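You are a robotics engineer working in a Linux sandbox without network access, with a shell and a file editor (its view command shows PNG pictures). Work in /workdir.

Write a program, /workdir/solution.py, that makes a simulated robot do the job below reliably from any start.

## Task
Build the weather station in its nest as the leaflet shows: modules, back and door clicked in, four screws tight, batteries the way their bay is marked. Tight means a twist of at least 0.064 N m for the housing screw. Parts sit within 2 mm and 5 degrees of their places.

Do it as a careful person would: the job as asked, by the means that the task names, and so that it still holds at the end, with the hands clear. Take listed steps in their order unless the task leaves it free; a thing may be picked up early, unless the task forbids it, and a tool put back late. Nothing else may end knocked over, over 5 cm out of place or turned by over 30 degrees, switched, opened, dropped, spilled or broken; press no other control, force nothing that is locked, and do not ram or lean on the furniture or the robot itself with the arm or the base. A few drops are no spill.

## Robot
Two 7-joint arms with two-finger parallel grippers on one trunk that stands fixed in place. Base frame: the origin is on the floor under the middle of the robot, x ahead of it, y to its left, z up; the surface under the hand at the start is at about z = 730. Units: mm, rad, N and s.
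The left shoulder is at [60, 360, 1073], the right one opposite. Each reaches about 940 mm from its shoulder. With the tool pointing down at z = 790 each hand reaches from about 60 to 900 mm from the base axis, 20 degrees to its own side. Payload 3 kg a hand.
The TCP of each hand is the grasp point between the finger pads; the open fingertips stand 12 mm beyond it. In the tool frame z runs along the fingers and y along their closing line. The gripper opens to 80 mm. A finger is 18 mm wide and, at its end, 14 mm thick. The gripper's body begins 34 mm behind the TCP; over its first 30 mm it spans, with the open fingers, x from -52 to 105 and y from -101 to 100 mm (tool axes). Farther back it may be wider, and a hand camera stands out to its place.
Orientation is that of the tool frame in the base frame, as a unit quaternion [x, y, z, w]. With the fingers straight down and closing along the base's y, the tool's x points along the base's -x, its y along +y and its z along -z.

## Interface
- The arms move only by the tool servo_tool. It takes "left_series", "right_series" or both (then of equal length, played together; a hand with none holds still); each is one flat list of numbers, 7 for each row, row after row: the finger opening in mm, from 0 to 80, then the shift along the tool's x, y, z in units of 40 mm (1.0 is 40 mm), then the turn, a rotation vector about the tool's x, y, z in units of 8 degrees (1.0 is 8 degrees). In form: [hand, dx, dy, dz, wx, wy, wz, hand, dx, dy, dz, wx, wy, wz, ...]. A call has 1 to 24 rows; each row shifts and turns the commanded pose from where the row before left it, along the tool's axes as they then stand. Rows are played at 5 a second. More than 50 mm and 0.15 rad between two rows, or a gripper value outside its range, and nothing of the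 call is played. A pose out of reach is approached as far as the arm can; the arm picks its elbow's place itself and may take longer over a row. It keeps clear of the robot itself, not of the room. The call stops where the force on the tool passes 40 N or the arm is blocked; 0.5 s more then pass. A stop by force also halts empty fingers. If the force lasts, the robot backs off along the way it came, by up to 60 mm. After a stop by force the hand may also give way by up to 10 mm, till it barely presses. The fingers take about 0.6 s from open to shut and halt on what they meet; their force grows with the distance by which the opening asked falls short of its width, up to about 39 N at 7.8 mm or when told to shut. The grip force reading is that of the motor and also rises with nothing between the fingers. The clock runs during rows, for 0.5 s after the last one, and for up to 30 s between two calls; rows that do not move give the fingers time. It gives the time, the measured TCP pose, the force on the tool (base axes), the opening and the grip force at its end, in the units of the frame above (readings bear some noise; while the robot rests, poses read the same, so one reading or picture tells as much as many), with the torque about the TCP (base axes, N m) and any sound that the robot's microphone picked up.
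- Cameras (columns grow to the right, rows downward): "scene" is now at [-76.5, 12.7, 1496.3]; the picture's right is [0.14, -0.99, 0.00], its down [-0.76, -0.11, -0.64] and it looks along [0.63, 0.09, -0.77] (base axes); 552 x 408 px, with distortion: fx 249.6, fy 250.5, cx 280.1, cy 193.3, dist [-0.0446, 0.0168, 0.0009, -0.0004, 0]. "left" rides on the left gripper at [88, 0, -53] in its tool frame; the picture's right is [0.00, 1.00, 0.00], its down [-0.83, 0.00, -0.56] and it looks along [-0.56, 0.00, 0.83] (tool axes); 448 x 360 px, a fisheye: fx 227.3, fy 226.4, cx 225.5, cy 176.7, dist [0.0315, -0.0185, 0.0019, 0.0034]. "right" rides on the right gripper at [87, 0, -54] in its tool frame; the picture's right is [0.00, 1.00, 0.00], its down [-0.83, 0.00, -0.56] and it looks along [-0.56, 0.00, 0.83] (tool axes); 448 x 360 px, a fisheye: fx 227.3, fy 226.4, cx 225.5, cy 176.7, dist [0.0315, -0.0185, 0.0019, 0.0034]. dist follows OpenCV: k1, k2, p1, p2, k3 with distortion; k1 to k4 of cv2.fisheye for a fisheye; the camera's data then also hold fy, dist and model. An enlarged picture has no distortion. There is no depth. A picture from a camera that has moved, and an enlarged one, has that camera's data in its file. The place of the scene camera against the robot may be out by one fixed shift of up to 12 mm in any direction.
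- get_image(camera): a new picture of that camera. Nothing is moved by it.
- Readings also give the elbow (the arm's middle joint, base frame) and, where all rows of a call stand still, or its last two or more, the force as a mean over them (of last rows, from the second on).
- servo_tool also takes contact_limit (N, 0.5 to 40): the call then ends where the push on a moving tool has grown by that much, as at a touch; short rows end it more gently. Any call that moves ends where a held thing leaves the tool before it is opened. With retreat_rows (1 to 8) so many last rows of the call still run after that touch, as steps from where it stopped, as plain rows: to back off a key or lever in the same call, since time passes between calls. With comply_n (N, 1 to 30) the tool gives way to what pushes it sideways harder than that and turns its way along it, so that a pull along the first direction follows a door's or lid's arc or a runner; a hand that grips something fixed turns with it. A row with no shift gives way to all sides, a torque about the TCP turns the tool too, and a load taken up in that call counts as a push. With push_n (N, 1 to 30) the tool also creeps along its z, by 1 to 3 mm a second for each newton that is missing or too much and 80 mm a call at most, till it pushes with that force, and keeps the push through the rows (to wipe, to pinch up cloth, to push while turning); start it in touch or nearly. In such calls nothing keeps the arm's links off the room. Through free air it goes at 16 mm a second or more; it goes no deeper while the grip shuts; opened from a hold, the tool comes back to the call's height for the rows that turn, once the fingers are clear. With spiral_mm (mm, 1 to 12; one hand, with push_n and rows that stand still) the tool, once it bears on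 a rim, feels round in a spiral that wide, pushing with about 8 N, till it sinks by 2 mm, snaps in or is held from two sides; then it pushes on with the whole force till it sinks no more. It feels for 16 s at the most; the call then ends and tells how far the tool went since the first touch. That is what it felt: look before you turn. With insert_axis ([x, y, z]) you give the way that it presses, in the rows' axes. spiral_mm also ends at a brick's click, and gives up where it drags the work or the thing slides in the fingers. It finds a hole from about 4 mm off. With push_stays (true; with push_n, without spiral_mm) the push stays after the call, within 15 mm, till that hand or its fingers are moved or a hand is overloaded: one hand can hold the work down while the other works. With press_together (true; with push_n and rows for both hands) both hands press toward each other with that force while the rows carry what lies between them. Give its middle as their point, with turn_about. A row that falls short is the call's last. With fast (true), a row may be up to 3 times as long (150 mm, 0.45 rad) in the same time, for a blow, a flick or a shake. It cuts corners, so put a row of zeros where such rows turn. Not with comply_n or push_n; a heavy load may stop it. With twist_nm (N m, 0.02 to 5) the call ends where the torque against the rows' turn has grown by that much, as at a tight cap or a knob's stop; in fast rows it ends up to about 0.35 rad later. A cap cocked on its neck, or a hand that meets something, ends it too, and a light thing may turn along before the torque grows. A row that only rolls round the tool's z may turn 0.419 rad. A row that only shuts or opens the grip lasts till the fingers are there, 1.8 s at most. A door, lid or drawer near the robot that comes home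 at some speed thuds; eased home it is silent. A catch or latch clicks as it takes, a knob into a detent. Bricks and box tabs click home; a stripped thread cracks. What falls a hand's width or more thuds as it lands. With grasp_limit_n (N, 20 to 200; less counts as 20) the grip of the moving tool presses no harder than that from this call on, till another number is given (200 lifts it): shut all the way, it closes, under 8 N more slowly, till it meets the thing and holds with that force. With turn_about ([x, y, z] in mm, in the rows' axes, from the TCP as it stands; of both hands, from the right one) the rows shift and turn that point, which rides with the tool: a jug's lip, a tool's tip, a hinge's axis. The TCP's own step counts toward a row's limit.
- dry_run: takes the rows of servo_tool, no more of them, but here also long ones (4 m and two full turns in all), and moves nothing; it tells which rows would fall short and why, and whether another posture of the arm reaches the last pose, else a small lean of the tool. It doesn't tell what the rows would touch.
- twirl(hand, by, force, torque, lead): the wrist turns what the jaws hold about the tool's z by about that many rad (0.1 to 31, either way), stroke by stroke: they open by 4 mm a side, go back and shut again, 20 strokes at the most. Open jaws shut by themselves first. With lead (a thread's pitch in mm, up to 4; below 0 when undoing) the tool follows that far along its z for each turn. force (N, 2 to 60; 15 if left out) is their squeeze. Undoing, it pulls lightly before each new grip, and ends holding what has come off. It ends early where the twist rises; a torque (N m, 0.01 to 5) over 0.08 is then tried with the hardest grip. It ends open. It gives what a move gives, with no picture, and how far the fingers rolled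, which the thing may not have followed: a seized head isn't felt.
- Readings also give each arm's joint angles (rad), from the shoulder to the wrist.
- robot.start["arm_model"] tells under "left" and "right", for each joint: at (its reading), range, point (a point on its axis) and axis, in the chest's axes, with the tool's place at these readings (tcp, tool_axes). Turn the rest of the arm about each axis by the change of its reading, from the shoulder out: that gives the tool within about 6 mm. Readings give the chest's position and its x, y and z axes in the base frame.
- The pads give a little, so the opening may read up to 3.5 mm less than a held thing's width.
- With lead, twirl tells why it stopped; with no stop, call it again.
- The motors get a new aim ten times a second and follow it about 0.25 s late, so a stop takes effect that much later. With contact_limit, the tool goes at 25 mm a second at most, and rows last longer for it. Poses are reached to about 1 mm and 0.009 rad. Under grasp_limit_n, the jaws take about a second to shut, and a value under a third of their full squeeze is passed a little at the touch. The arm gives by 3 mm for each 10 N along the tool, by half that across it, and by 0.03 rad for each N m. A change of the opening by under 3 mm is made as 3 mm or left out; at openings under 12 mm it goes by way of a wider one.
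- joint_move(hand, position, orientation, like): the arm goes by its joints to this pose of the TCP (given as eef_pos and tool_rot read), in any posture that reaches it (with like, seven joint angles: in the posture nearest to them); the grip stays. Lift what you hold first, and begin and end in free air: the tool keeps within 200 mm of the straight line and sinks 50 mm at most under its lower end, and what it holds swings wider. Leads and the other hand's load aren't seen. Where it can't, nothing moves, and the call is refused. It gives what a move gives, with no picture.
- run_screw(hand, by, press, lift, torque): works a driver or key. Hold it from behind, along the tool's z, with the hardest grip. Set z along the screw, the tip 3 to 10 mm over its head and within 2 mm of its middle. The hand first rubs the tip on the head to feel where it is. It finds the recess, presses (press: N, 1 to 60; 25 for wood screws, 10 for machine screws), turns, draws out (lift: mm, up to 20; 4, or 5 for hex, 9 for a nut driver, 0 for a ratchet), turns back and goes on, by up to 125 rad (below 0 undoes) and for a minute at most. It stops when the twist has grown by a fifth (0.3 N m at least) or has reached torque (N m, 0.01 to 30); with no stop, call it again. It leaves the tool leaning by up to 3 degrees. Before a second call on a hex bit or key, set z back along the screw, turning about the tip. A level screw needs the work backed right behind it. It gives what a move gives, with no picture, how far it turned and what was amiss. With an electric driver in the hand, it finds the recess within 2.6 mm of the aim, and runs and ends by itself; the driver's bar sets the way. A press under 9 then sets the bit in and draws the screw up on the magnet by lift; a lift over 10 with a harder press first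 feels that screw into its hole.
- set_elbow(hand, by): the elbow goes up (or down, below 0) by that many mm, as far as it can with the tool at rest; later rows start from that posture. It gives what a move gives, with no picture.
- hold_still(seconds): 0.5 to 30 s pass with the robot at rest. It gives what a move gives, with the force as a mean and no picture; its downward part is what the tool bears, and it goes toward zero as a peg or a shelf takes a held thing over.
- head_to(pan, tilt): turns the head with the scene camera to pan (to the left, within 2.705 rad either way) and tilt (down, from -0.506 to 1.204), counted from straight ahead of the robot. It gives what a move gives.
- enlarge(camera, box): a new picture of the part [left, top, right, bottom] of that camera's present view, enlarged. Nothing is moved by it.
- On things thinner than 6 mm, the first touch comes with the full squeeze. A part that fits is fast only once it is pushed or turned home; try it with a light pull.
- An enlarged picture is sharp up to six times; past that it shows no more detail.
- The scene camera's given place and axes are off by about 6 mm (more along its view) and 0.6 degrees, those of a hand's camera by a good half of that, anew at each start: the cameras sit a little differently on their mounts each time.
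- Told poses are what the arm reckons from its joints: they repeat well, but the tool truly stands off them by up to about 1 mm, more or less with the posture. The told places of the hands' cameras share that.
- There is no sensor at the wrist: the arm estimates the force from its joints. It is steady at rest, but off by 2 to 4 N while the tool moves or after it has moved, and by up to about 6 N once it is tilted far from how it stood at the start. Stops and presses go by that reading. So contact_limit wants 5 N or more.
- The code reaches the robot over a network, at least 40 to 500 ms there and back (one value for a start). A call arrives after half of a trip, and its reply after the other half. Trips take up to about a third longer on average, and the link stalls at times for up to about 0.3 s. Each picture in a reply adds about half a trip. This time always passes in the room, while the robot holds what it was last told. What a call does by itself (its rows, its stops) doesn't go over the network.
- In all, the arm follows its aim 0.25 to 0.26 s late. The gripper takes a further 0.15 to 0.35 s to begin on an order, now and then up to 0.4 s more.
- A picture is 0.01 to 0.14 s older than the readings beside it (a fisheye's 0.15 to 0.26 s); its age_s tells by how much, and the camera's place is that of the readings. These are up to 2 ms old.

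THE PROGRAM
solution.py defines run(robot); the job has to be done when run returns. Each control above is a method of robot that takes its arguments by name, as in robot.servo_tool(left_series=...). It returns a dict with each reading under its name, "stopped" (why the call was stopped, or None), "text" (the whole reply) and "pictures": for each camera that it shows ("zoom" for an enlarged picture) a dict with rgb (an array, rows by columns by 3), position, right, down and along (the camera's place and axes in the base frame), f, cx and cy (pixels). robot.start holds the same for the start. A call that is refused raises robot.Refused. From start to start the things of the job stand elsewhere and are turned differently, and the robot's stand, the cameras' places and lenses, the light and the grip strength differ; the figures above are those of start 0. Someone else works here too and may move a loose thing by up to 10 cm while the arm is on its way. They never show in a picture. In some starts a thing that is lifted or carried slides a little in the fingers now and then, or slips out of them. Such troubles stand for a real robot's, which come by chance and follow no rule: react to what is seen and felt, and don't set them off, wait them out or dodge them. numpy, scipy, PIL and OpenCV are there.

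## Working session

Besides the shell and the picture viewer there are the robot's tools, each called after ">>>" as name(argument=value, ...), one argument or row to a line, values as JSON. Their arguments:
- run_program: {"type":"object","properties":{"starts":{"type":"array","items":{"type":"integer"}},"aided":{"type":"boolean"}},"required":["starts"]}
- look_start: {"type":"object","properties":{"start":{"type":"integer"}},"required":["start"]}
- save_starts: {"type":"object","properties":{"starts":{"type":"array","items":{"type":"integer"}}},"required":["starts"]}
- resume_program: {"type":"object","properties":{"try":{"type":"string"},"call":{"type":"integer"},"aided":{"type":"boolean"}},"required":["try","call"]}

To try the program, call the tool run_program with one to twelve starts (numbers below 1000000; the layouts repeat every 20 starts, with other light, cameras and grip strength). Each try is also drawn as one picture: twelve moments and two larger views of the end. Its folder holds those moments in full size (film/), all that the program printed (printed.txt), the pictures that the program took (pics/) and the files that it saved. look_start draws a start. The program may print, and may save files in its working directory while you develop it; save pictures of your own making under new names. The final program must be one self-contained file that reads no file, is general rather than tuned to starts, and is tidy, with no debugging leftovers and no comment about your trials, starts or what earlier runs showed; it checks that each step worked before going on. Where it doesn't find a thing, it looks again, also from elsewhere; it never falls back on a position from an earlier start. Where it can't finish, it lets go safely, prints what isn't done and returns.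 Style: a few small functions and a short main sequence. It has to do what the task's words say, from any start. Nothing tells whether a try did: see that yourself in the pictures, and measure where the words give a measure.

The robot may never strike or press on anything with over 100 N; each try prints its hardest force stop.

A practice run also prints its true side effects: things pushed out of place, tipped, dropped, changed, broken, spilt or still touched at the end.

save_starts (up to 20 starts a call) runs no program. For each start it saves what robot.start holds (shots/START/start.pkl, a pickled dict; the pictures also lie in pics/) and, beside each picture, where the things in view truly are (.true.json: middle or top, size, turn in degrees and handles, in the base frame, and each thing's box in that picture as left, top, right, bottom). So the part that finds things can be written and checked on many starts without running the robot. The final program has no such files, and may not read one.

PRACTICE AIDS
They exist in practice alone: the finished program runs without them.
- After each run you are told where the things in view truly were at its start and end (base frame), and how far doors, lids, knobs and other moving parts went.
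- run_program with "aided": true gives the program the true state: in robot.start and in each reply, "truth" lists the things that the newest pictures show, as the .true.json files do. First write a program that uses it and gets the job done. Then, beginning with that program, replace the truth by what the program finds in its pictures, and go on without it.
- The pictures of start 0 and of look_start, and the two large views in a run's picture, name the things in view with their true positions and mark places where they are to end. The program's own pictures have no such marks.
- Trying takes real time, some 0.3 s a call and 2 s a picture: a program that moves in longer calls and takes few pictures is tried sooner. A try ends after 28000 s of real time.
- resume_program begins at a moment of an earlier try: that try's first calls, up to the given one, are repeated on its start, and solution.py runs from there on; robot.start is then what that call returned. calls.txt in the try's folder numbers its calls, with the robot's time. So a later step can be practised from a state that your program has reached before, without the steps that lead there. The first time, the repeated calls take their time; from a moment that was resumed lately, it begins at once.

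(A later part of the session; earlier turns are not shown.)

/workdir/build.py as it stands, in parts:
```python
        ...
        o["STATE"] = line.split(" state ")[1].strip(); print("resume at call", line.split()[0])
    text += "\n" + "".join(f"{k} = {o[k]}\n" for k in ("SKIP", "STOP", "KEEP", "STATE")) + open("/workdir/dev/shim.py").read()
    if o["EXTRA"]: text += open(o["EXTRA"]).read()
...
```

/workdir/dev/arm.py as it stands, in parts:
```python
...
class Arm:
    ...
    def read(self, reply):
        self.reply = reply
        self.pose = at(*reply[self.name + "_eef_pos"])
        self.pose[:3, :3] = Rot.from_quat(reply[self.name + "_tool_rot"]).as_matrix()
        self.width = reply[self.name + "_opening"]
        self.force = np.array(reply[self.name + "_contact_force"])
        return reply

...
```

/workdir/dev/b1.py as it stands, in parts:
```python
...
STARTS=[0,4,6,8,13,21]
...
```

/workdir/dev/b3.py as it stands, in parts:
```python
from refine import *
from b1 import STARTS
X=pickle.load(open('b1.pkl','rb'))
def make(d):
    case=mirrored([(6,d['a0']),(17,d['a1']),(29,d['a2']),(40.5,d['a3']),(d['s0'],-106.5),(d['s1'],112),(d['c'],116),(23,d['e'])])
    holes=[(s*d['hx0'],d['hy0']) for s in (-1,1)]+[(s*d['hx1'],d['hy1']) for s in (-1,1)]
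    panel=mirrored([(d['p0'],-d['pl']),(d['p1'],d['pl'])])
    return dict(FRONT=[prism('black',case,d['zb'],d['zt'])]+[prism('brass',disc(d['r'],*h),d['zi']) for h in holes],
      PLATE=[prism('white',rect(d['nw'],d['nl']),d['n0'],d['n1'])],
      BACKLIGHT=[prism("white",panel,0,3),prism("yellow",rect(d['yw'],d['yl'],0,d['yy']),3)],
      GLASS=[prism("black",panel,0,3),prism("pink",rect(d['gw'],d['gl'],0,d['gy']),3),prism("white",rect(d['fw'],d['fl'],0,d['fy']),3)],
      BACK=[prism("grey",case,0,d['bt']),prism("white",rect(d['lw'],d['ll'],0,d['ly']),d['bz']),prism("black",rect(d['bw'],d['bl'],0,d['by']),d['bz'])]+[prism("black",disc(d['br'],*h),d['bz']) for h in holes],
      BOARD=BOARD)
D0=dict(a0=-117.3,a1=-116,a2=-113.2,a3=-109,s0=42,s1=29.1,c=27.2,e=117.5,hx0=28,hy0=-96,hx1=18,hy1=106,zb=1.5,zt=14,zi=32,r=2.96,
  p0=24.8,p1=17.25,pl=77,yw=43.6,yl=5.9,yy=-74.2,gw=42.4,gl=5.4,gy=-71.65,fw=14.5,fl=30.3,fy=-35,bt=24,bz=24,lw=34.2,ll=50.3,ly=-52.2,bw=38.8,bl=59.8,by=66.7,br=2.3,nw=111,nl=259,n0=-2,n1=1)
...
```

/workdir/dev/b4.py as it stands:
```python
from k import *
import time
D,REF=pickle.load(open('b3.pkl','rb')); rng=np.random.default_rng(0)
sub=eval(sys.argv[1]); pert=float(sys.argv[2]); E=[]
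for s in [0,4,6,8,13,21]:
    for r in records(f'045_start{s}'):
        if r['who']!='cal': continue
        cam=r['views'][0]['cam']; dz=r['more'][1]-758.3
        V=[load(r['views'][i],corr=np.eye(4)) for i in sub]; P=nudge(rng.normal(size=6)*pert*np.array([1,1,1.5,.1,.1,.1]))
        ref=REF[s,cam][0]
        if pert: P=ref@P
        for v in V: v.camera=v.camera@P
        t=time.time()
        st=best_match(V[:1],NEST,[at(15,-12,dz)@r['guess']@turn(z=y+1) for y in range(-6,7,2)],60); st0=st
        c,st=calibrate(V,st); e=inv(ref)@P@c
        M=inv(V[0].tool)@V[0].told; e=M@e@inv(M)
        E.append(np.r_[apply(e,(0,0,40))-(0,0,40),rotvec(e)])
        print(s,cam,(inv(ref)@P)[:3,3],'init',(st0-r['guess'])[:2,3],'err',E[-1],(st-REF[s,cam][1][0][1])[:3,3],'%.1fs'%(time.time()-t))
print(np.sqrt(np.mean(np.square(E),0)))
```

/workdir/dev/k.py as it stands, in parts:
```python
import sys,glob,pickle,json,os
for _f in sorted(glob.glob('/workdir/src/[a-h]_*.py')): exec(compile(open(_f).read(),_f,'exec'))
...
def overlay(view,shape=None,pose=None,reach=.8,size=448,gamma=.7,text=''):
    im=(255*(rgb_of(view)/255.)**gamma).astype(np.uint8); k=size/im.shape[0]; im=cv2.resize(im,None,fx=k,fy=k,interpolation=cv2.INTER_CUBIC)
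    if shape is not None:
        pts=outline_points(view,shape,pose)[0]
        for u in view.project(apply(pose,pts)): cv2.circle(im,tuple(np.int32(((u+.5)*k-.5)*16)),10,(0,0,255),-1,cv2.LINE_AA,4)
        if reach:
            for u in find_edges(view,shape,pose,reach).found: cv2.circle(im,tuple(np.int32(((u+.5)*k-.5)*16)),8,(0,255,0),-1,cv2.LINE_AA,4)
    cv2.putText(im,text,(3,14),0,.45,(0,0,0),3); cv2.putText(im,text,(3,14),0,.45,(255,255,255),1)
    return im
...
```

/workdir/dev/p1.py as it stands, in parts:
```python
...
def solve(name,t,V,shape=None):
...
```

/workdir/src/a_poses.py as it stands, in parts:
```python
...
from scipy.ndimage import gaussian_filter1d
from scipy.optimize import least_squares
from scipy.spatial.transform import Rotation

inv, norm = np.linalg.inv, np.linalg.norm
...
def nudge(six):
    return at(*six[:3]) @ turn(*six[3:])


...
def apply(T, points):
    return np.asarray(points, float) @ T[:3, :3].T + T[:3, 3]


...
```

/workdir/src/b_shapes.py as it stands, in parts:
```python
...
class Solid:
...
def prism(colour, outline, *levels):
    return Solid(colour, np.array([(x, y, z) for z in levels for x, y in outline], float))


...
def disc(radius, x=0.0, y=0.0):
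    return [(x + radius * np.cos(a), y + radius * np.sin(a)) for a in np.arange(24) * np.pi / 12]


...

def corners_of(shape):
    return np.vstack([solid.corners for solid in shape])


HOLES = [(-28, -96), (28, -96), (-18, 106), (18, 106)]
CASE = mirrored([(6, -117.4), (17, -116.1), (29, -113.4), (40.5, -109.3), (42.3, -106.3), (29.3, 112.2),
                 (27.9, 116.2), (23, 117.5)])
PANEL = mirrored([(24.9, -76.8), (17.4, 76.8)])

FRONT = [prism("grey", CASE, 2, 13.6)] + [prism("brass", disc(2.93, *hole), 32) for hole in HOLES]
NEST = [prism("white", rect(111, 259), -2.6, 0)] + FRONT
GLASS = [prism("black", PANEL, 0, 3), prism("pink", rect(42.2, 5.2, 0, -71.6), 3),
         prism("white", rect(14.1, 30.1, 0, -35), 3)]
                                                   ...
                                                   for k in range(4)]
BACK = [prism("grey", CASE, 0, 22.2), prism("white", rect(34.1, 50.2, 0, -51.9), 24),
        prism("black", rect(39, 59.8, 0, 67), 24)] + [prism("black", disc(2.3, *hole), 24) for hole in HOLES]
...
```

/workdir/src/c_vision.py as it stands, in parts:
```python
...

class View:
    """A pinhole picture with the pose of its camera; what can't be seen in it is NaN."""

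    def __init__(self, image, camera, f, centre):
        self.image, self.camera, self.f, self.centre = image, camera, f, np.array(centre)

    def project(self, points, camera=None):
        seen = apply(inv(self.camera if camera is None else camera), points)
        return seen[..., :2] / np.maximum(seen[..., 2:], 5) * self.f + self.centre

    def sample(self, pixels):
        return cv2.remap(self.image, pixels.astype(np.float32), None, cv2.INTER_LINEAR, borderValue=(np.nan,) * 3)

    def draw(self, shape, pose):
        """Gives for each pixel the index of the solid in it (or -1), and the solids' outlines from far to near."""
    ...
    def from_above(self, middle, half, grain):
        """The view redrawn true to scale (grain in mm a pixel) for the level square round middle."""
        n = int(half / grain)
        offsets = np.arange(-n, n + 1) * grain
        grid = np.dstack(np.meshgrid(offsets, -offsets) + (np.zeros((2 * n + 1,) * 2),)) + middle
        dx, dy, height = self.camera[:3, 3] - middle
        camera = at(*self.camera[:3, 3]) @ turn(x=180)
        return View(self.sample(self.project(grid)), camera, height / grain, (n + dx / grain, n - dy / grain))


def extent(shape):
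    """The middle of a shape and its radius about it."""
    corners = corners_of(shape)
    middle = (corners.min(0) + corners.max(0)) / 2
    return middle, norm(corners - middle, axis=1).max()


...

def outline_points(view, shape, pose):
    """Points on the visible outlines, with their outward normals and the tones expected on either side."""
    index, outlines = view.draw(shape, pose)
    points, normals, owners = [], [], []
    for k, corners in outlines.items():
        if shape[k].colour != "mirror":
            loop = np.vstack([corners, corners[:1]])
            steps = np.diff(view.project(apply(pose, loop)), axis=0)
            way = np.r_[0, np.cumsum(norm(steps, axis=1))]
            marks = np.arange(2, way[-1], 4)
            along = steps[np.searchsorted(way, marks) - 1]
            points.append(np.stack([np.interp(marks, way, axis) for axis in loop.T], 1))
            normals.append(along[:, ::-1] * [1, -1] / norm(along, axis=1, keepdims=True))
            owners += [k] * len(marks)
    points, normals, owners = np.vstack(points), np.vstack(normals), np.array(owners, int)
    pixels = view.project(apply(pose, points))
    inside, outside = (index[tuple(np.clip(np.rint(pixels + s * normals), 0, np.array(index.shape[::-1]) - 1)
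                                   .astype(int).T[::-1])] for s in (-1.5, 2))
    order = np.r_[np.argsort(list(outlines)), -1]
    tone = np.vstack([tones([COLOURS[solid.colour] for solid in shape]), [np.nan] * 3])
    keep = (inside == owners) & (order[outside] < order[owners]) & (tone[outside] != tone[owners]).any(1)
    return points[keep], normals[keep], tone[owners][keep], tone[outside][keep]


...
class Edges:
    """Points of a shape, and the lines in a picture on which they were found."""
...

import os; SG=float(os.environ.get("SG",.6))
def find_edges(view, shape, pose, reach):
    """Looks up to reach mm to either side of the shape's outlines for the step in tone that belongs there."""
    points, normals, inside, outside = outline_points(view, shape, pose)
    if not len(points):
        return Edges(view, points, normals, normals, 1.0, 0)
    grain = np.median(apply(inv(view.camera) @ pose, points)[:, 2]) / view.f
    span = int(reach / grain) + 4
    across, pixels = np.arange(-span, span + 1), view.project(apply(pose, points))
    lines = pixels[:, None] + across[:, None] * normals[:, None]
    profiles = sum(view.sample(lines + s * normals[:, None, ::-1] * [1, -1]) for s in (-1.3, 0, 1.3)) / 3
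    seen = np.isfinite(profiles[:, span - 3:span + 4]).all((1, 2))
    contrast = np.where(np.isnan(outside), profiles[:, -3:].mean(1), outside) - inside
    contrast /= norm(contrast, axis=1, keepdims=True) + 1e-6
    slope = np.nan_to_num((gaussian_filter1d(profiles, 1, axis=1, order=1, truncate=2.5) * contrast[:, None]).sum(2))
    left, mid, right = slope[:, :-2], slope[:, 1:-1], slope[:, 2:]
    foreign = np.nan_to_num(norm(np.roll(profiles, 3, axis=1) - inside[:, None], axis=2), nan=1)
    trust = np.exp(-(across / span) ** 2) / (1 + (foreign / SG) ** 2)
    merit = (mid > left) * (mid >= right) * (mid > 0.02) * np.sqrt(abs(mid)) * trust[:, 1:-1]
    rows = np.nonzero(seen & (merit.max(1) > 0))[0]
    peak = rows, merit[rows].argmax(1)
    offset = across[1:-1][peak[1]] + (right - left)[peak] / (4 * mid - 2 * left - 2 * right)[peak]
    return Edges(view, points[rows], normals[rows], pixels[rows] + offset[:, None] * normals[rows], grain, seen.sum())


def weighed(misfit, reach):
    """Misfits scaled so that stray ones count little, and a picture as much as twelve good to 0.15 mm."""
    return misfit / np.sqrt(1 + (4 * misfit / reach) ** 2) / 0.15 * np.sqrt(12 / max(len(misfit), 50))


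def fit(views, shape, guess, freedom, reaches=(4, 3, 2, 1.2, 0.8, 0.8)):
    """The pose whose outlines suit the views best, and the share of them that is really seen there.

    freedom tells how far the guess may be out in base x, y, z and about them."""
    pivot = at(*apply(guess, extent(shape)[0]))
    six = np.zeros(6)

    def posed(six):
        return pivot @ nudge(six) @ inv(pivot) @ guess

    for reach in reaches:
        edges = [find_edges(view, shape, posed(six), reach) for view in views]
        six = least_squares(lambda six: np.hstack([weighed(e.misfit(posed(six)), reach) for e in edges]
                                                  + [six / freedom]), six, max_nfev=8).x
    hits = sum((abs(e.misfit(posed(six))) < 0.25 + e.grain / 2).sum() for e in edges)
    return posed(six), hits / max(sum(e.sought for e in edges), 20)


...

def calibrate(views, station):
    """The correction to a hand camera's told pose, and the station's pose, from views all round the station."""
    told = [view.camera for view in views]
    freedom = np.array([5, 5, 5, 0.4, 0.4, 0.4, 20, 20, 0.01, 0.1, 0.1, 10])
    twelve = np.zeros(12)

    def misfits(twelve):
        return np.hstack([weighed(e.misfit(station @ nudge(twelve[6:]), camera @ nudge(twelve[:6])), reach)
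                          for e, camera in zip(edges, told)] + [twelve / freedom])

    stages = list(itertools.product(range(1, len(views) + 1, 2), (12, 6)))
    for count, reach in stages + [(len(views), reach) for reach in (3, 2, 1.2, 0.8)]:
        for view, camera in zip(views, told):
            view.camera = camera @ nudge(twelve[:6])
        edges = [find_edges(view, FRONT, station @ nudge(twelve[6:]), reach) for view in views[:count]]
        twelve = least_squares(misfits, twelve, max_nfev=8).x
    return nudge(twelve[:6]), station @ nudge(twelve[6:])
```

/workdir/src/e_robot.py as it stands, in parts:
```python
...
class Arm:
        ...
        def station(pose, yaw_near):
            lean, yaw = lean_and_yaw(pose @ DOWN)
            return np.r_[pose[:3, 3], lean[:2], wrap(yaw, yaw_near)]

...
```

View /workdir/dev/m.png

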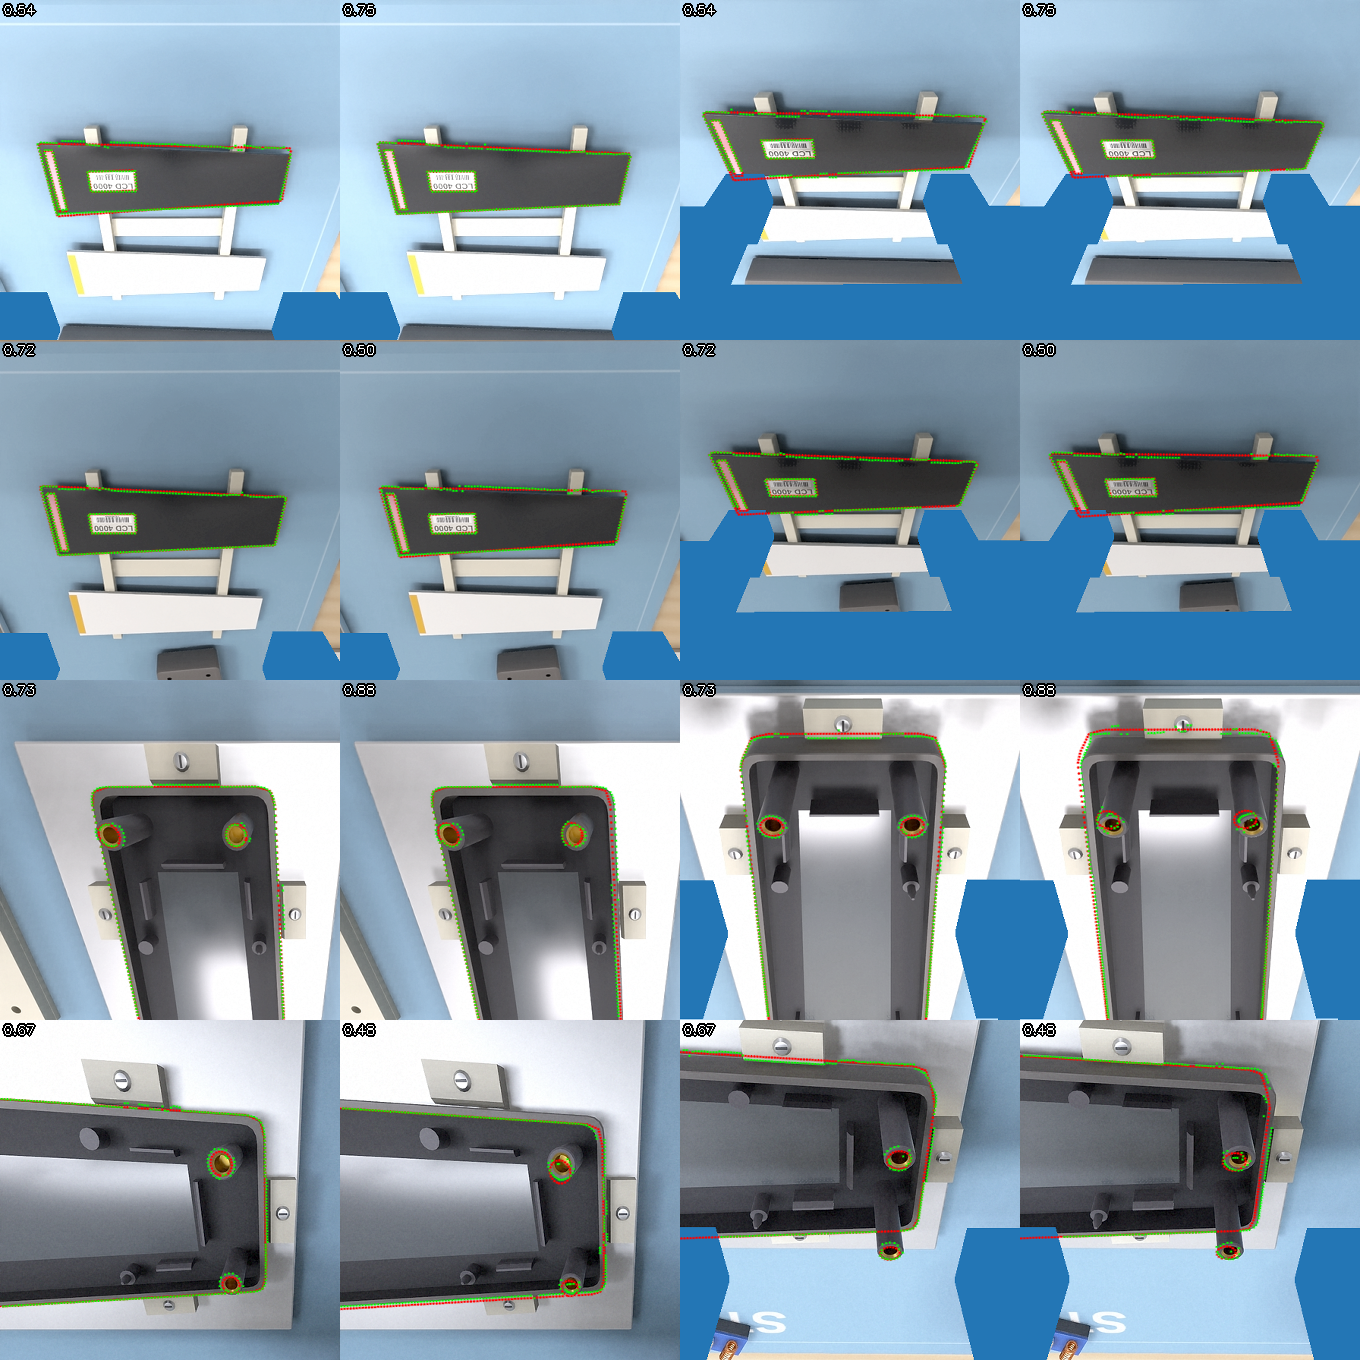

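```bash
cd /workdir && python3 - <<'E'
p='src/c_vision.py'; s=open(p).read()
a=s.index('def outline_points'); b=s.index('    inside, outside = (index')
s=s[:a]+'''def outline_points(view, shape, pose, spacing):
    """Points on the visible outlines, with their outward normals and the tones expected on either side."""
    index, outlines = view.draw(shape, pose)
    points, tangents, owners = [], [], []
    for k, corners in outlines.items():
        if shape[k].colour != "mirror":
            loop = np.vstack([corners, corners[:1]])
            steps = np.diff(loop, axis=0)
            way = np.r_[0, np.cumsum(norm(steps, axis=1))]
            marks = np.arange(spacing / 2, way[-1], spacing)
            points.append(np.stack([np.interp(marks, way, axis) for axis in loop.T], 1))
            tangents.append(steps[np.searchsorted(way, marks) - 1])
            owners += [k] * len(marks)
    points, owners = np.vstack(points), np.array(owners, int)
    pixels = view.project(apply(pose, points))
    along = view.project(apply(pose, points + np.vstack(tangents) / 1000)) - pixels
    normals = along[:, ::-1] * [1, -1] / (norm(along, axis=1, keepdims=True) + 1e-9)
'''+s[b:]
s=s.replace('''    points, normals, inside, outside = outline_points(view, shape, pose)
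    if not len(points):
        return Edges(view, points, normals, normals, 1.0, 0)
    grain = np.median(apply(inv(view.camera) @ pose, points)[:, 2]) / view.f
''','''    grain = view.grain_at(apply(pose, extent(shape)[0])[2])
    points, normals, inside, outside = outline_points(view, shape, pose, 4 * grain)
    if not len(points):
        return Edges(view, points, normals, normals, grain, 0)
''')
s=s.replace('''    grain = view.grain_at(apply(pose, extent(shape)[0])[2])
''','''    grain = view.grain_at(apply(pose, corners_of(shape)))
''')
s=s.replace('''    def sample(self''','''    def grain_at(self, points):
        """Millimetres a pixel at that one of the points which is most in view."""
        middlemost = norm(self.project(points) - np.array(self.image.shape[1::-1]) / 2, axis=1).argmin()
        return max(apply(inv(self.camera), points[middlemost])[2], 50) / self.f

    def sample(self''')
open(p,'w').write(s)
p='src/b_shapes.py'; s=open(p).read()
s=s.replace('''FRONT = [prism("grey", CASE, 2, 13.6)] + [prism("brass", disc(2.93, *hole), 32) for hole in HOLES]''','''FRONT = ([shell(13.6, 2, 1)] + [prism("grey", disc(3.8, *hole), 14, 32) for hole in HOLES]
         + [prism("yellow", disc(2.93, *hole), 32) for hole in HOLES])''')
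s=s.replace('''def corners_of''','''def shell(rim, crown, draft):
    """One half of the case, which is narrower by draft mm a side at its crown."""
    narrow = np.array(CASE) * (1 - draft / np.max(CASE, axis=0))
    return Solid("grey", corners_of([prism("", CASE, rim), prism("", narrow, crown)]))


def corners_of''')
s=s.replace('GLASS = [prism("black", PANEL, 0, 3), ','GLASS = [prism("mirror", PANEL, 0, 3), prism("black", PANEL, 3), ')
s=s.replace('prism("grey", CASE, 0, 22.2)','shell(0, 23, 1)')
open(p,'w').write(s)
for p in ('dev/k.py','dev/shim.py'):
    s=open(p).read(); s=s.replace('outline_points(view,shape,pose)','outline_points(view,shape,pose,4*view.grain_at(apply(pose,corners_of(shape))))').replace('outline_points(view, shape, pose)','outline_points(view,shape,pose,4*view.grain_at(apply(pose,corners_of(shape))))'); open(p,'w').write(s)
p='dev/b3.py'; s=open(p).read()
s=s.replace("[prism('black',case,d['zb'],d['zt'])]+[prism('brass',","[sh(d['zt'],d['zb'],d['df'],d['dy'])]+[prism('grey',disc(d['R'],*h),14,d['zi']) for h in holes]+[prism('yellow',")
s=s.replace('prism("grey",case,0,d[\'bt\'])',"sh(d['b0'],d['bt'],d['db'],d['dby'])").replace('GLASS=[prism("black",panel,0,3)','GLASS=[prism("mirror",panel,0,3),prism("black",panel,d["gz"])')
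s=s.replace("    return dict(FRONT","    sh=lambda rim,crown,dx,dy:Solid('grey',corners_of([prism('',case,rim),prism('',np.array(case)*(1-np.array([dx,dy])/np.max(case,axis=0)),crown)]))\n    return dict(FRONT")
s=s.replace("D0=dict(","D0=dict(df=1,dy=1,db=1,dby=1,b0=0,R=3.8,gz=3,").replace("s0=42,s1=29.1","s0=42.3,s1=29.3").replace('zt=14','zt=13.6').replace('bt=24','bt=23')
s=s.replace("import STARTS","import STARTS\nnp.set_printoptions(legacy='1.25')")
open(p,'w').write(s)
E
cd dev; SG=.5 python3 b3.py | tail -15
```

```text
0.8 0.084 {'df': 0.47, 'dy': 0.95, 'db': 0.57, 'dby': 0.62, 'b0': 1.89, 'R': 3.83, 'gz': 3.0, 'a0': -117.61, 'a1': -116.3, 'a2': -113.55, 'a3': -109.6, 's0': 42.33, 's1': 29.31, 'c': 28.2, 'e': 117.34, 'hx0': 27.95, 'hy0': -96.14, 'hx1': 17.95, 'hy1': 105.8, 'zb': 2.15, 'zt': 13.72, 'zi': 31.78, 'r': 2.82, 'p0': 24.89, 'p1': 17.4, 'pl': 76.87, 'yw': 43.85, 'yl': 6.12, 'yy': -74.17, 'gw': 42.22, 'gl': 5.2, 'gy': -71.65, 'fw': 14.13, 'fl': 30.12, 'fy': -35.15, 'bt': 22.7, 'bz': 23.55, 'lw': 34.05, 'll': 50.21, 'ly': -52.03, 'bw': 38.91, 'bl': 59.66, 'by': 66.89, 'br': 2.25, 'nw': 111.0, 'nl': 259.0, 'n0': -2.0, 'n1': 1.0}
0.8 0.083 {'df': 0.45, 'dy': 0.96, 'db': 0.58, 'dby': 0.63, 'b0': 1.89, 'R': 3.83, 'gz': 3.0, 'a0': -117.63, 'a1': -116.32, 'a2': -113.57, 'a3': -109.62, 's0': 42.33, 's1': 29.31, 'c': 28.21, 'e': 117.32, 'hx0': 27.95, 'hy0': -96.15, 'hx1': 17.95, 'hy1': 105.79, 'zb': 2.14, 'zt': 13.72, 'zi': 31.77, 'r': 2.82, 'p0': 24.89, 'p1': 17.4, 'pl': 76.86, 'yw': 43.84, 'yl': 6.12, 'yy': -74.14, 'gw': 42.21, 'gl': 5.2, 'gy': -71.65, 'fw': 14.12, 'fl': 30.11, 'fy': -35.15, 'bt': 22.73, 'bz': 23.56, 'lw': 34.05, 'll': 50.22, 'ly': -52.04, 'bw': 38.91, 'bl': 59.65, 'by': 66.89, 'br': 2.26, 'nw': 111.0, 'nl': 259.0, 'n0': -2.0, 'n1': 1.0}
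{'df': 0.08, 'dy': 0.08, 'db': 0.05, 'dby': 0.09, 'b0': 0.34, 'R': 0.02, 'gz': 1.0, 'a0': 0.08, 'a1': 0.08, 'a2': 0.08, 'a3': 0.08, 's0': 0.02, 's1': 0.02, 'c': 0.08, 'e': 0.07, 'hx0': 0.03, 'hy0': 0.07, 'hx1': 0.02, 'hy1': 0.07, 'zb': 0.18, 'zt': 0.08, 'zi': 0.08, 'r': 0.02, 'p0': 0.02, 'p1': 0.02, 'pl': 0.04, 'yw': 0.13, 'yl': 0.07, 'yy': 0.07, 'gw': 0.18, 'gl': 0.08, 'gy': 0.05, 'fw': 0.07, 'fl': 0.11, 'fy': 0.07, 'bt': 0.13, 'bz': 0.11, 'lw': 0.05, 'll': 0.9, 'ly': 0.45, 'bw': 0.07, 'bl': 0.2, 'by': 0.13, 'br': 0.04, 'nw': 1.0, 'nl': 1.0, 'n0': 1.0, 'n1': 1.0}
0 left [2.69 5.32 5.05] [0.4  0.09 0.18] [ 0.13 -0.21  0.05] [ 0.04  0.05 -0.05] [744.95, 745.97, 745.93, 738.16]
0 right [ 2.14  1.17 -2.98] [ 0.4  -0.01 -0.22] [-1.54  1.11 -1.03] [-0.04  0.01 -0.01] [744.97, 746.03]
4 left [2.   2.64 5.35] [ 0.01 -0.33 -0.07] [-0.12 -0.02  0.19] [0.02 0.04 0.03] [744.99, 745.93, 745.92, 738.16]
4 right [-2.48 -2.29  9.5 ] [0.34 0.24 0.16] [ 0.53  0.58 -0.03] [-0.    0.02  0.03] [745.07, 745.93]
6 left [-1.38 -1.03  3.02] [-0.55  0.25 -0.31] [-0.37  0.73 -0.64] [0.04 0.02 0.11] [744.76, 746.05, 746.06, 738.13]
6 right [-1.05 -0.57  8.91] [0.31 0.45 0.1 ] [0.2  0.15 0.07] [-0.02 -0.02 -0.02] [745.07, 745.94]
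8 left [-1.03 -0.34 -2.68] [ 0.03 -0.02  0.05] [-0.14  0.23  0.06] [ 0.05 -0.01  0.02] [744.86, 745.99, 746.14, 738.02]
8 right [ 0.39 -0.49  1.48] [-0.05  0.05 -0.29] [-0.25  0.27  0.01] [ 0.03 -0.02  0.01] [745.01, 745.99]
13 left [1.89 0.07 0.74] [-0.14 -0.08  0.06] [ 0.05  0.86 -0.29] [-0.03  0.03  0.12] [744.91, 745.98, 746.04, 738.07]
13 right [ 0.08 -0.45 -1.19] [-0.21 -0.18 -0.04] [ 0.17  0.33 -0.13] [-0.01  0.02 -0.01] [745.07, 745.93]
21 left [0.06 2.18 0.51] [-0.16  0.38 -0.12] [-0.41 -0.23 -0.27] [ 0.01  0.01 -0.01] [744.93, 745.85, 746.15, 738.08]
21 right [-0.28  0.58 10.46] [-0.06 -0.16 -0.27] [-0.8   0.95  0.2 ] [0.03 0.04 0.09] [745.1, 745.9]
```

```bash
cd /workdir && python3 - <<'E'
p='src/b_shapes.py'; s=open(p).read()
a=s.index('def shell'); b=s.index('def corners_of')
s=s[:a]+s[b:]
s=s.replace('shell(13.6, 2, 1)','prism("grey", CASE, 3, 13.7)').replace('shell(0, 23, 1)','prism("grey", CASE, 0, 22.2)').replace('disc(2.93, *hole), 32)','disc(2.85, *hole), 31.9)').replace('14, 32) for','14, 31.9) for')
s=s.replace('(27.9, 116.2)','(28.2, 116.2)')
open(p,'w').write(s)
E
grep -n "^FRONT" -A12 src/b_shapes.py; cd dev; (SG=0.5 SHOW=2 python3 reg.py front glass > /tmp/a.txt &  SG=0.5 python3 b4.py "range(13)" 4 > /tmp/b.txt; wait); cat /tmp/a.txt /tmp/b.txt
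```

```text
59:FRONT = ([prism("grey", CASE, 3, 13.7)] + [prism("grey", disc(3.8, *hole), 14, 31.9) for hole in HOLES]
60-         + [prism("yellow", disc(2.85, *hole), 31.9) for hole in HOLES])
61-NEST = [prism("white", rect(111, 259), -2.6, 0)] + FRONT
62-GLASS = [prism("mirror", PANEL, 0, 3), prism("black", PANEL, 3), prism("pink", rect(42.2, 5.2, 0, -71.6), 3),
63-         prism("white", rect(14.1, 30.1, 0, -35), 3)]
64-BACKLIGHT = [prism("white", PANEL, 0, 3), prism("yellow", rect(43.8, 6.1, 0, -74.2), 3)]
65-SPEAKER = [prism("brass", disc(13), 0, 2), *tin(disc(7.3), 2, 13), prism("black", disc(5), 13)]
66-BOARD = [prism("green", rect(55, 146), 0, 1.6), prism("black", rect(12, 12, 0, 55), 1.6, 2.4),
67-         *socket("white", 14, 14, -56), *socket("white", 30, 18, -28.1), *socket("black", 40, 12, 1),
68-         *tin(rect(18, 18, 0, 26), 1.6, 11.5)]
69-PRESSURE = [prism("black", rect(13.9, 13.9), 0, 7.8), prism("red", rect(13.9, 13.9), 7.8, 9.3),
70-            *tin(disc(3), 9.3, 11.6)]
71-RADIO = [prism("black", rect(30, 18), 0, 7.2), prism("blue", rect(30, 18), 7.2, 8.8),
display glass [-4.88 -3.4  -0.17 -0.    0.    0.13] [-5.47  0.13 -0.03] [-0.12 -0.23 -0.15] 0.8232142857142857 0.4241379310344828
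front [-2.12  0.29 -2.14 -0.    0.   -0.14] [-1.36 -0.8  -2.65] [-0.07 -0.07  0.03] 0.7991935483870968 0.6112449799196787
front [ 1.73 -4.88  0.04 -0.    0.    0.1 ] [ 1.96 -4.12 -2.92] [-0.27 -0.03 -0.01] 0.7574931880108992 0.41203703703703703
display glass              n24 bad 1  med 0.02  q0 0.84 min 0.73  qbad [0.42] drift 0.14
front                      n48 bad 2  med 0.02  q0 0.80 min 0.68  qbad [0.61 0.41] drift 0.20
19 s
0 left [ 0.5  -0.53  3.84] init [2.1  7.36] err [-8.79 -7.85 -2.24  0.13  1.96 -0.3 ] [ 9.18 -8.6   0.05] 3.8s
0 right [ 5.22  3.79 -4.22] init [2.1  7.36] err [ 0.19  0.05 -0.17  0.12 -0.03  0.05] [ 0.07 -0.17  0.03] 2.6s
4 left [-9.3  -0.88 -7.48] init [  2.1 -12. ] err [ 0.06  0.01  0.01 -0.04 -0.09 -0.05] [-0.   -0.15  0.01] 3.9s
4 right [ 1.65  4.17 -0.77] init [2.1 0.9] err [-0.02 -0.01  0.11 -0.02  0.05  0.03] [ 0.02 -0.18 -0.07] 4.4s
6 left [ 3.61  0.38 -4.46] init [2.1 0.9] err [ 0.07  0.   -0.3  -0.01 -0.07  0.02] [ 0.02 -0.18  0.24] 3.5s
6 right [-4.04 -0.84 -0.96] init [ 2.1  -5.55] err [-0.01  0.01  0.07 -0.06  0.06 -0.  ] [-0.01 -0.16 -0.07] 2.3s
8 left [-2.62 -0.52  4.7 ] init [2.1 0.9] err [ 0.02  0.03 -0.21 -0.04  0.15  0.01] [ 0.06 -0.19  0.14] 2.0s
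8 right [5.38 3.13 1.59] init [8.55 7.36] err [-0.02 -0.02 -0.03 -0.11  0.13  0.01] [ 0.02 -0.18 -0.01] 2.1s
13 left [7.21 5.26 2.14] init [8.55 7.36] err [ 0.07  0.02 -0.09  0.03 -0.1   0.  ] [ 0.01 -0.16  0.09] 2.0s
13 right [-5.15  1.58  2.58] init [ 2.1  -5.55] err [-0.01 -0.    0.09 -0.02  0.07  0.02] [-0.02 -0.16 -0.07] 1.9s
21 left [-1.75 -4.68 10.44] init [2.1  7.36] err [ 0.06 -0.02 -0.07 -0.02 -0.11 -0.  ] [ 0.   -0.17  0.07] 2.0s
21 right [6.33 5.28 3.8 ] init [8.55 7.36] err [-6.64  8.13  0.13 -0.16  0.01 -0.03] [ 6.62  7.99 -0.1 ] 2.0s
[3.18 3.26 0.66 0.08 0.57 0.09]
```

```bash
cd /workdir && python3 - <<'E'
p='src/c_vision.py'; s=open(p).read()
s=s.replace('import os; SG=float(os.environ.get("SG",.6))\n','').replace('(foreign / SG) ** 2','(2 * foreign) ** 2')
a=s.index('def calibrate')
s=s[:a]+'''def find_inserts(view, station):
    """The station's brass inserts, each taken to be the middle of the yellow within 17 mm of where it should be."""
    points, found = [], []
    for hole in HOLES:
        pixels = view.project(apply(station, patch((*hole, 32), 17, 0.5)))
        yellow = view.sample(pixels)[..., 2] > 0.4
        if yellow.sum() > 15:
            points += [(*hole, 32)] * 2
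            found += [np.median(pixels[yellow], axis=0)] * 2
    normals = np.tile(np.eye(2), (len(points) // 2, 1))
    return Edges(view, np.reshape(points, (-1, 3)), normals, np.reshape(found, (-1, 2)), 150 / view.f, 0)


def calibrate(views, station):
    """The correction to a hand camera's told pose, and the station's pose, from views all round the station."""
    told = [view.camera for view in views]
    freedom = np.array([5, 5, 5, 0.4, 0.4, 0.4, 20, 20, 0.01, 0.1, 0.1, 5])
    twelve = np.zeros(12)

    def misfits(twelve):
        return np.hstack([weighed(e.misfit(station @ nudge(twelve[6:]), camera @ nudge(twelve[:6])), reach)
                          for e, camera in zip(edges, told)] + [twelve / freedom])

    for count, reach in [(4, 40), (8, 20), (12, 10), (12, 5), (12, 1.5), (12, 1.2), (12, 0.8)]:
        pose = station @ nudge(twelve[6:])
        for view, camera in zip(views, told):
            view.camera = camera @ nudge(twelve[:6])
        edges = [find_inserts(view, pose) if reach > 2 else find_edges(view, FRONT, pose, reach)
                 for view in views[:count]]
        twelve = solve(misfits, twelve)
    return nudge(twelve[:6]), station @ nudge(twelve[6:])
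'''
s=s.replace('''        n = int(half / grain)
        offsets = np.arange(-n, n + 1) * grain
        grid = np.dstack(np.meshgrid(offsets, -offsets) + (np.zeros((2 * n + 1,) * 2),)) + middle
        dx, dy, height = self.camera[:3, 3] - middle
''','''        grid, n = patch(middle, half, grain), int(half / grain)
        dx, dy, height = self.camera[:3, 3] - middle
''')
s=s.replace('''class View:''','''def patch(middle, half, grain):
    """A level, square grid of points."""
    offsets = np.arange(-int(half / grain), int(half / grain) + 1) * grain
    return np.dstack(np.broadcast_arrays(offsets, -offsets[:, None], 0)) + middle


class View:''')
s=s.replace('''        six = least_squares(lambda six: np.hstack([weighed(e.misfit(posed(six)), reach) for e in edges]
                                                  + [six / freedom]), six, max_nfev=8).x
''','''        six = solve(lambda six: np.hstack([weighed(e.misfit(posed(six)), reach) for e in edges] + [six / freedom]), six)
''')
s=s.replace('''def fit(views''','''def solve(misfits, start):
    """Least squares, by a few Gauss-Newton steps."""
    for _ in range(4):
        misfit = misfits(start)
        slopes = np.array([misfits(start + step) - misfit for step in np.eye(len(start)) * 0.001]).T / 0.001
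        start = start - np.linalg.lstsq(slopes, misfit, rcond=None)[0]
    return start


def fit(views''')
open(p,'w').write(s)
E
cd dev; sed -i 's/c,st=calibrate(V,st)/c,st=calibrate(V[1:],st)/' b4.py; (python3 reg.py > /tmp/a.txt &  python3 b4.py "range(13)" 5 > /tmp/b.txt; wait); cat /tmp/a.txt /tmp/b.txt
```

```text
display glass              n24 bad 2  med 0.03  q0 0.80 min 0.73  qbad [0.36 0.52] drift 0.13
backlight panel            n24 bad 1  med 0.01  q0 0.91 min 0.86  qbad [0.34] drift 0.02
speaker                    n24 bad 4  med 0.07  q0 0.67 min 0.35  qbad [0.35 0.35 0.36 0.37] drift 0.15
main board                 n24 bad 0  med 0.02  q0 0.85 min 0.73  qbad [] drift 0.03
key block                  n24 bad 3  med 0.07  q0 0.86 min 0.69  qbad [0.51 0.72 0.48] drift 0.10
radio module               n24 bad 8  med 0.38  q0 0.85 min 0.33  qbad [0.4  0.39 0.98 0.34 0.57 0.41] drift 0.47
pressure module            n24 bad 2  med 0.06  q0 0.87 min 0.58  qbad [0.35 0.32] drift 0.05
station back housing       n24 bad 1  med 0.01  q0 0.81 min 0.75  qbad [0.11] drift 0.04
housing screw              n40 bad 21  med 1.91  q0 0.62 min 0.49  qbad [0.36 0.4  0.41 0.33 0.64 0.41] drift 0.06
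battery door               n24 bad 5  med 0.04  q0 0.86 min 0.84  qbad [0.43 0.4  0.49 0.47 0.46] drift 0.05
black and copper battery   n48 bad 14  med 0.14  q0 0.64 min 0.31  qbad [0.72 0.5  0.44 0.6  0.39 0.36] drift 0.14
front                      n48 bad 4  med 0.02  q0 0.80 min 0.68  qbad [0.55 0.55 0.4  0.42] drift 0.19
27 s
0 left [ 0.63 -0.66  4.8 ] init [2.1  7.36] err [-1.29  0.27  5.43  0.34  0.31  0.03] [ 3.29 11.4   0.05] 0.4s
0 right [ 6.52  4.74 -5.28] init [8.55 7.36] err [-4.95  5.31 -0.46  0.2  -0.18  0.02] [5.39 5.01 0.03] 0.6s
4 left [-11.63  -1.09  -9.34] init [  2.1 -12. ] err [ 0.05  0.01  0.02 -0.05 -0.06 -0.05] [-0.01 -0.16  0.01] 0.5s
4 right [ 2.06  5.21 -0.96] init [2.1 0.9] err [-2.58  2.87  0.03  0.09  0.2   0.11] [ 2.58  2.67 -0.07] 0.5s
6 left [ 4.52  0.47 -5.58] init [2.1 0.9] err [ 0.02  0.   -0.3  -0.05  0.05  0.02] [ 0.02 -0.18  0.24] 0.7s
6 right [-5.05 -1.05 -1.19] init [-4.36 -5.55] err [-0.52 -0.45  0.29 -0.17 -0.02 -0.07] [ 0.4  -0.56 -0.07] 0.7s
8 left [-3.27 -0.65  5.88] init [ 2.1  -5.55] err [ 0.05  0.02 -0.2  -0.04  0.07  0.02] [ 0.04 -0.19  0.14] 0.6s
8 right [6.73 3.91 1.98] init [ 8.55 13.81] err [-0.02 -0.02  0.   -0.1   0.07  0.  ] [ 0.01 -0.18 -0.01] 0.5s
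13 left [9.01 6.58 2.68] init [8.55 7.36] err [ 0.    0.01 -0.11 -0.05  0.05 -0.  ] [ 0.01 -0.17  0.09] 0.7s
13 right [-6.44  1.98  3.22] init [  2.1 -12. ] err [-7.32 -8.    0.19  0.05  0.17 -0.07] [ 7.17 -8.19 -0.07] 0.6s
21 left [-2.18 -5.85 13.05] init [  2.1 -12. ] err [-3.45 -3.11 -0.28 -0.08  0.11  0.01] [ 3.6  -3.25  0.07] 0.6s
21 right [7.92 6.6  4.75] init [15.    7.36] err [-8.27  8.21  0.04  0.13 -0.5   0.06] [ 8.55  8.24 -0.1 ] 0.5s
[3.73 3.85 1.58 0.14 0.2  0.05]
```

```bash
cd /workdir && python3 - <<'E'
p='src/c_vision.py'; s=open(p).read()
a=s.index('def weighed'); b=s.index('def fit(')
s=s[:a]+'''def solve(misfits, start, freedom, reach):
    """Least squares in which stray misfits count little, and each picture as much as twelve good to 0.15 mm."""
    for _ in range(4):
        now = misfits(start)
        weights = np.hstack([np.sqrt(12 / max(len(m), 50) / (1 + (4 * m / reach) ** 2) ** PW) / 0.15 for m in now])
        slopes = [(np.hstack(misfits(start + step)) - np.hstack(now)) / 0.001 for step in np.eye(len(start)) * 0.001]
        start = start - np.linalg.lstsq(np.vstack([(slopes * weights).T, np.diag(1 / freedom)]),
                                        np.r_[np.hstack(now) * weights, start / freedom], rcond=None)[0]
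    return start


import os; PW=float(os.environ.get("PW",1))
'''+s[b:]
s=s.replace('''solve(lambda six: np.hstack([weighed(e.misfit(posed(six)), reach) for e in edges] + [six / freedom]), six)''','''solve(lambda six: [e.misfit(posed(six)) for e in edges], six, freedom, reach)''')
s=s.replace('''        return np.hstack([weighed(e.misfit(station @ nudge(twelve[6:]), camera @ nudge(twelve[:6])), reach)
                          for e, camera in zip(edges, told)] + [twelve / freedom])
''','''        return [e.misfit(station @ nudge(twelve[6:]), camera @ nudge(twelve[:6])) for e, camera in zip(edges, told)]
''').replace('solve(misfits, twelve)','solve(misfits, twelve, freedom, reach)')
open(p,'w').write(s)
p='src/a_poses.py'; s=open(p).read(); s=s.replace('from scipy.optimize import least_squares\n',''); open(p,'w').write(s)
E
cd dev; sed -i 's/^import sys,glob/from scipy.optimize import least_squares\nimport sys,glob/' k.py; (PW=1 python3 reg.py > /tmp/a.txt &  PW=2 python3 reg.py > /tmp/b.txt; wait); cat /tmp/a.txt /tmp/b.txt; PW=1 python3 b4.py "range(13)" 5
```

```text
display glass              n24 bad 0  med 0.01  q0 0.86 min 0.78  qbad [] drift 0.19
backlight panel            n24 bad 0  med 0.01  q0 0.91 min 0.90  qbad [] drift 0.06
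speaker                    n24 bad 5  med 0.09  q0 0.68 min 0.36  qbad [0.37 0.36 0.39 0.39 0.39] drift 0.20
main board                 n24 bad 0  med 0.01  q0 0.85 min 0.80  qbad [] drift 0.08
key block                  n24 bad 0  med 0.04  q0 0.87 min 0.75  qbad [] drift 0.14
radio module               n24 bad 8  med 0.27  q0 0.90 min 0.42  qbad [0.49 0.48 0.48 0.48 0.65 0.66] drift 0.51
pressure module            n24 bad 0  med 0.05  q0 0.87 min 0.57  qbad [] drift 0.08
station back housing       n24 bad 0  med 0.01  q0 0.84 min 0.77  qbad [] drift 0.09
housing screw              n40 bad 12  med 0.10  q0 0.63 min 0.49  qbad [0.35 0.38 0.39 0.38 0.59 0.57] drift 0.25
battery door               n24 bad 0  med 0.02  q0 0.87 min 0.82  qbad [] drift 0.18
black and copper battery   n48 bad 12  med 0.21  q0 0.67 min 0.32  qbad [0.6  0.42 0.54 0.52 0.55 0.49] drift 0.33
front                      n48 bad 1  med 0.02  q0 0.81 min 0.74  qbad [0.59] drift 0.20
24 s
display glass              n24 bad 1  med 0.02  q0 0.80 min 0.70  qbad [0.36] drift 0.13
backlight panel            n24 bad 0  med 0.01  q0 0.91 min 0.86  qbad [] drift 0.02
speaker                    n24 bad 4  med 0.08  q0 0.67 min 0.35  qbad [0.35 0.35 0.36 0.37] drift 0.14
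main board                 n24 bad 0  med 0.03  q0 0.85 min 0.73  qbad [] drift 0.03
key block                  n24 bad 1  med 0.07  q0 0.86 min 0.69  qbad [0.39] drift 0.10
radio module               n24 bad 7  med 0.36  q0 0.84 min 0.33  qbad [0.41 0.42 0.43 0.43 0.98 0.35] drift 0.47
pressure module            n24 bad 3  med 0.06  q0 0.87 min 0.59  qbad [0.31 0.35 0.32] drift 0.05
station back housing       n24 bad 1  med 0.02  q0 0.81 min 0.75  qbad [0.87] drift 0.04
housing screw              n40 bad 20  med 0.97  q0 0.62 min 0.49  qbad [0.37 0.37 0.35 0.33 0.36 0.38] drift 0.07
battery door               n24 bad 0  med 0.03  q0 0.86 min 0.84  qbad [] drift 0.06
black and copper battery   n48 bad 13  med 0.15  q0 0.64 min 0.31  qbad [0.7  0.37 0.43 0.59 0.36 0.31] drift 0.14
front                      n48 bad 5  med 0.02  q0 0.80 min 0.68  qbad [0.56 0.55 0.4  0.42 0.48] drift 0.19
26 s
0 left [ 0.63 -0.66  4.8 ] init [2.1  7.36] err [-0.    0.04  0.03  0.07  0.   -0.  ] [ 0.01 -0.17  0.05] 0.4s
0 right [ 6.52  4.74 -5.28] init [8.55 7.36] err [ 0.12  0.02 -0.13  0.03  0.02  0.01] [ 0.01 -0.14  0.03] 0.4s
4 left [-11.63  -1.09  -9.34] init [  2.1 -12. ] err [ 0.05 -0.    0.04 -0.07 -0.11 -0.04] [-0.01 -0.15  0.01] 0.4s
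4 right [ 2.06  5.21 -0.96] init [2.1 0.9] err [-0.01 -0.02  0.14 -0.01  0.01  0.02] [ 0.02 -0.17 -0.07] 0.4s
6 left [ 4.52  0.47 -5.58] init [2.1 0.9] err [ 0.03  0.03 -0.32 -0.05  0.01  0.02] [ 0.02 -0.19  0.24] 0.4s
6 right [-5.05 -1.05 -1.19] init [-4.36 -5.55] err [-0.08  0.    0.12 -0.06  0.08  0.01] [-0.02 -0.15 -0.07] 0.4s
8 left [-3.27 -0.65  5.88] init [ 2.1  -5.55] err [ 0.06  0.02 -0.2  -0.03  0.03  0.02] [ 0.04 -0.19  0.14] 0.4s
8 right [6.73 3.91 1.98] init [ 8.55 13.81] err [ 0.03 -0.02 -0.01 -0.06  0.03  0.01] [ 0.02 -0.17 -0.01] 0.4s
13 left [9.01 6.58 2.68] init [8.55 7.36] err [ 0.02  0.06 -0.13 -0.02  0.03 -0.01] [-0.   -0.16  0.09] 0.4s
13 right [-6.44  1.98  3.22] init [  2.1 -12. ] err [ 0.01 -0.    0.09 -0.02  0.03  0.01] [-0.02 -0.15 -0.07] 0.4s
21 left [-2.18 -5.85 13.05] init [  2.1 -12. ] err [ 0.   -0.02 -0.1  -0.06  0.    0.  ] [ 0.01 -0.19  0.07] 0.4s
21 right [7.92 6.6  4.75] init [15.    7.36] err [ 0.   -0.03  0.16  0.01 -0.05  0.04] [ 0.   -0.14 -0.1 ] 0.4s
[0.05 0.03 0.14 0.05 0.05 0.02]
```

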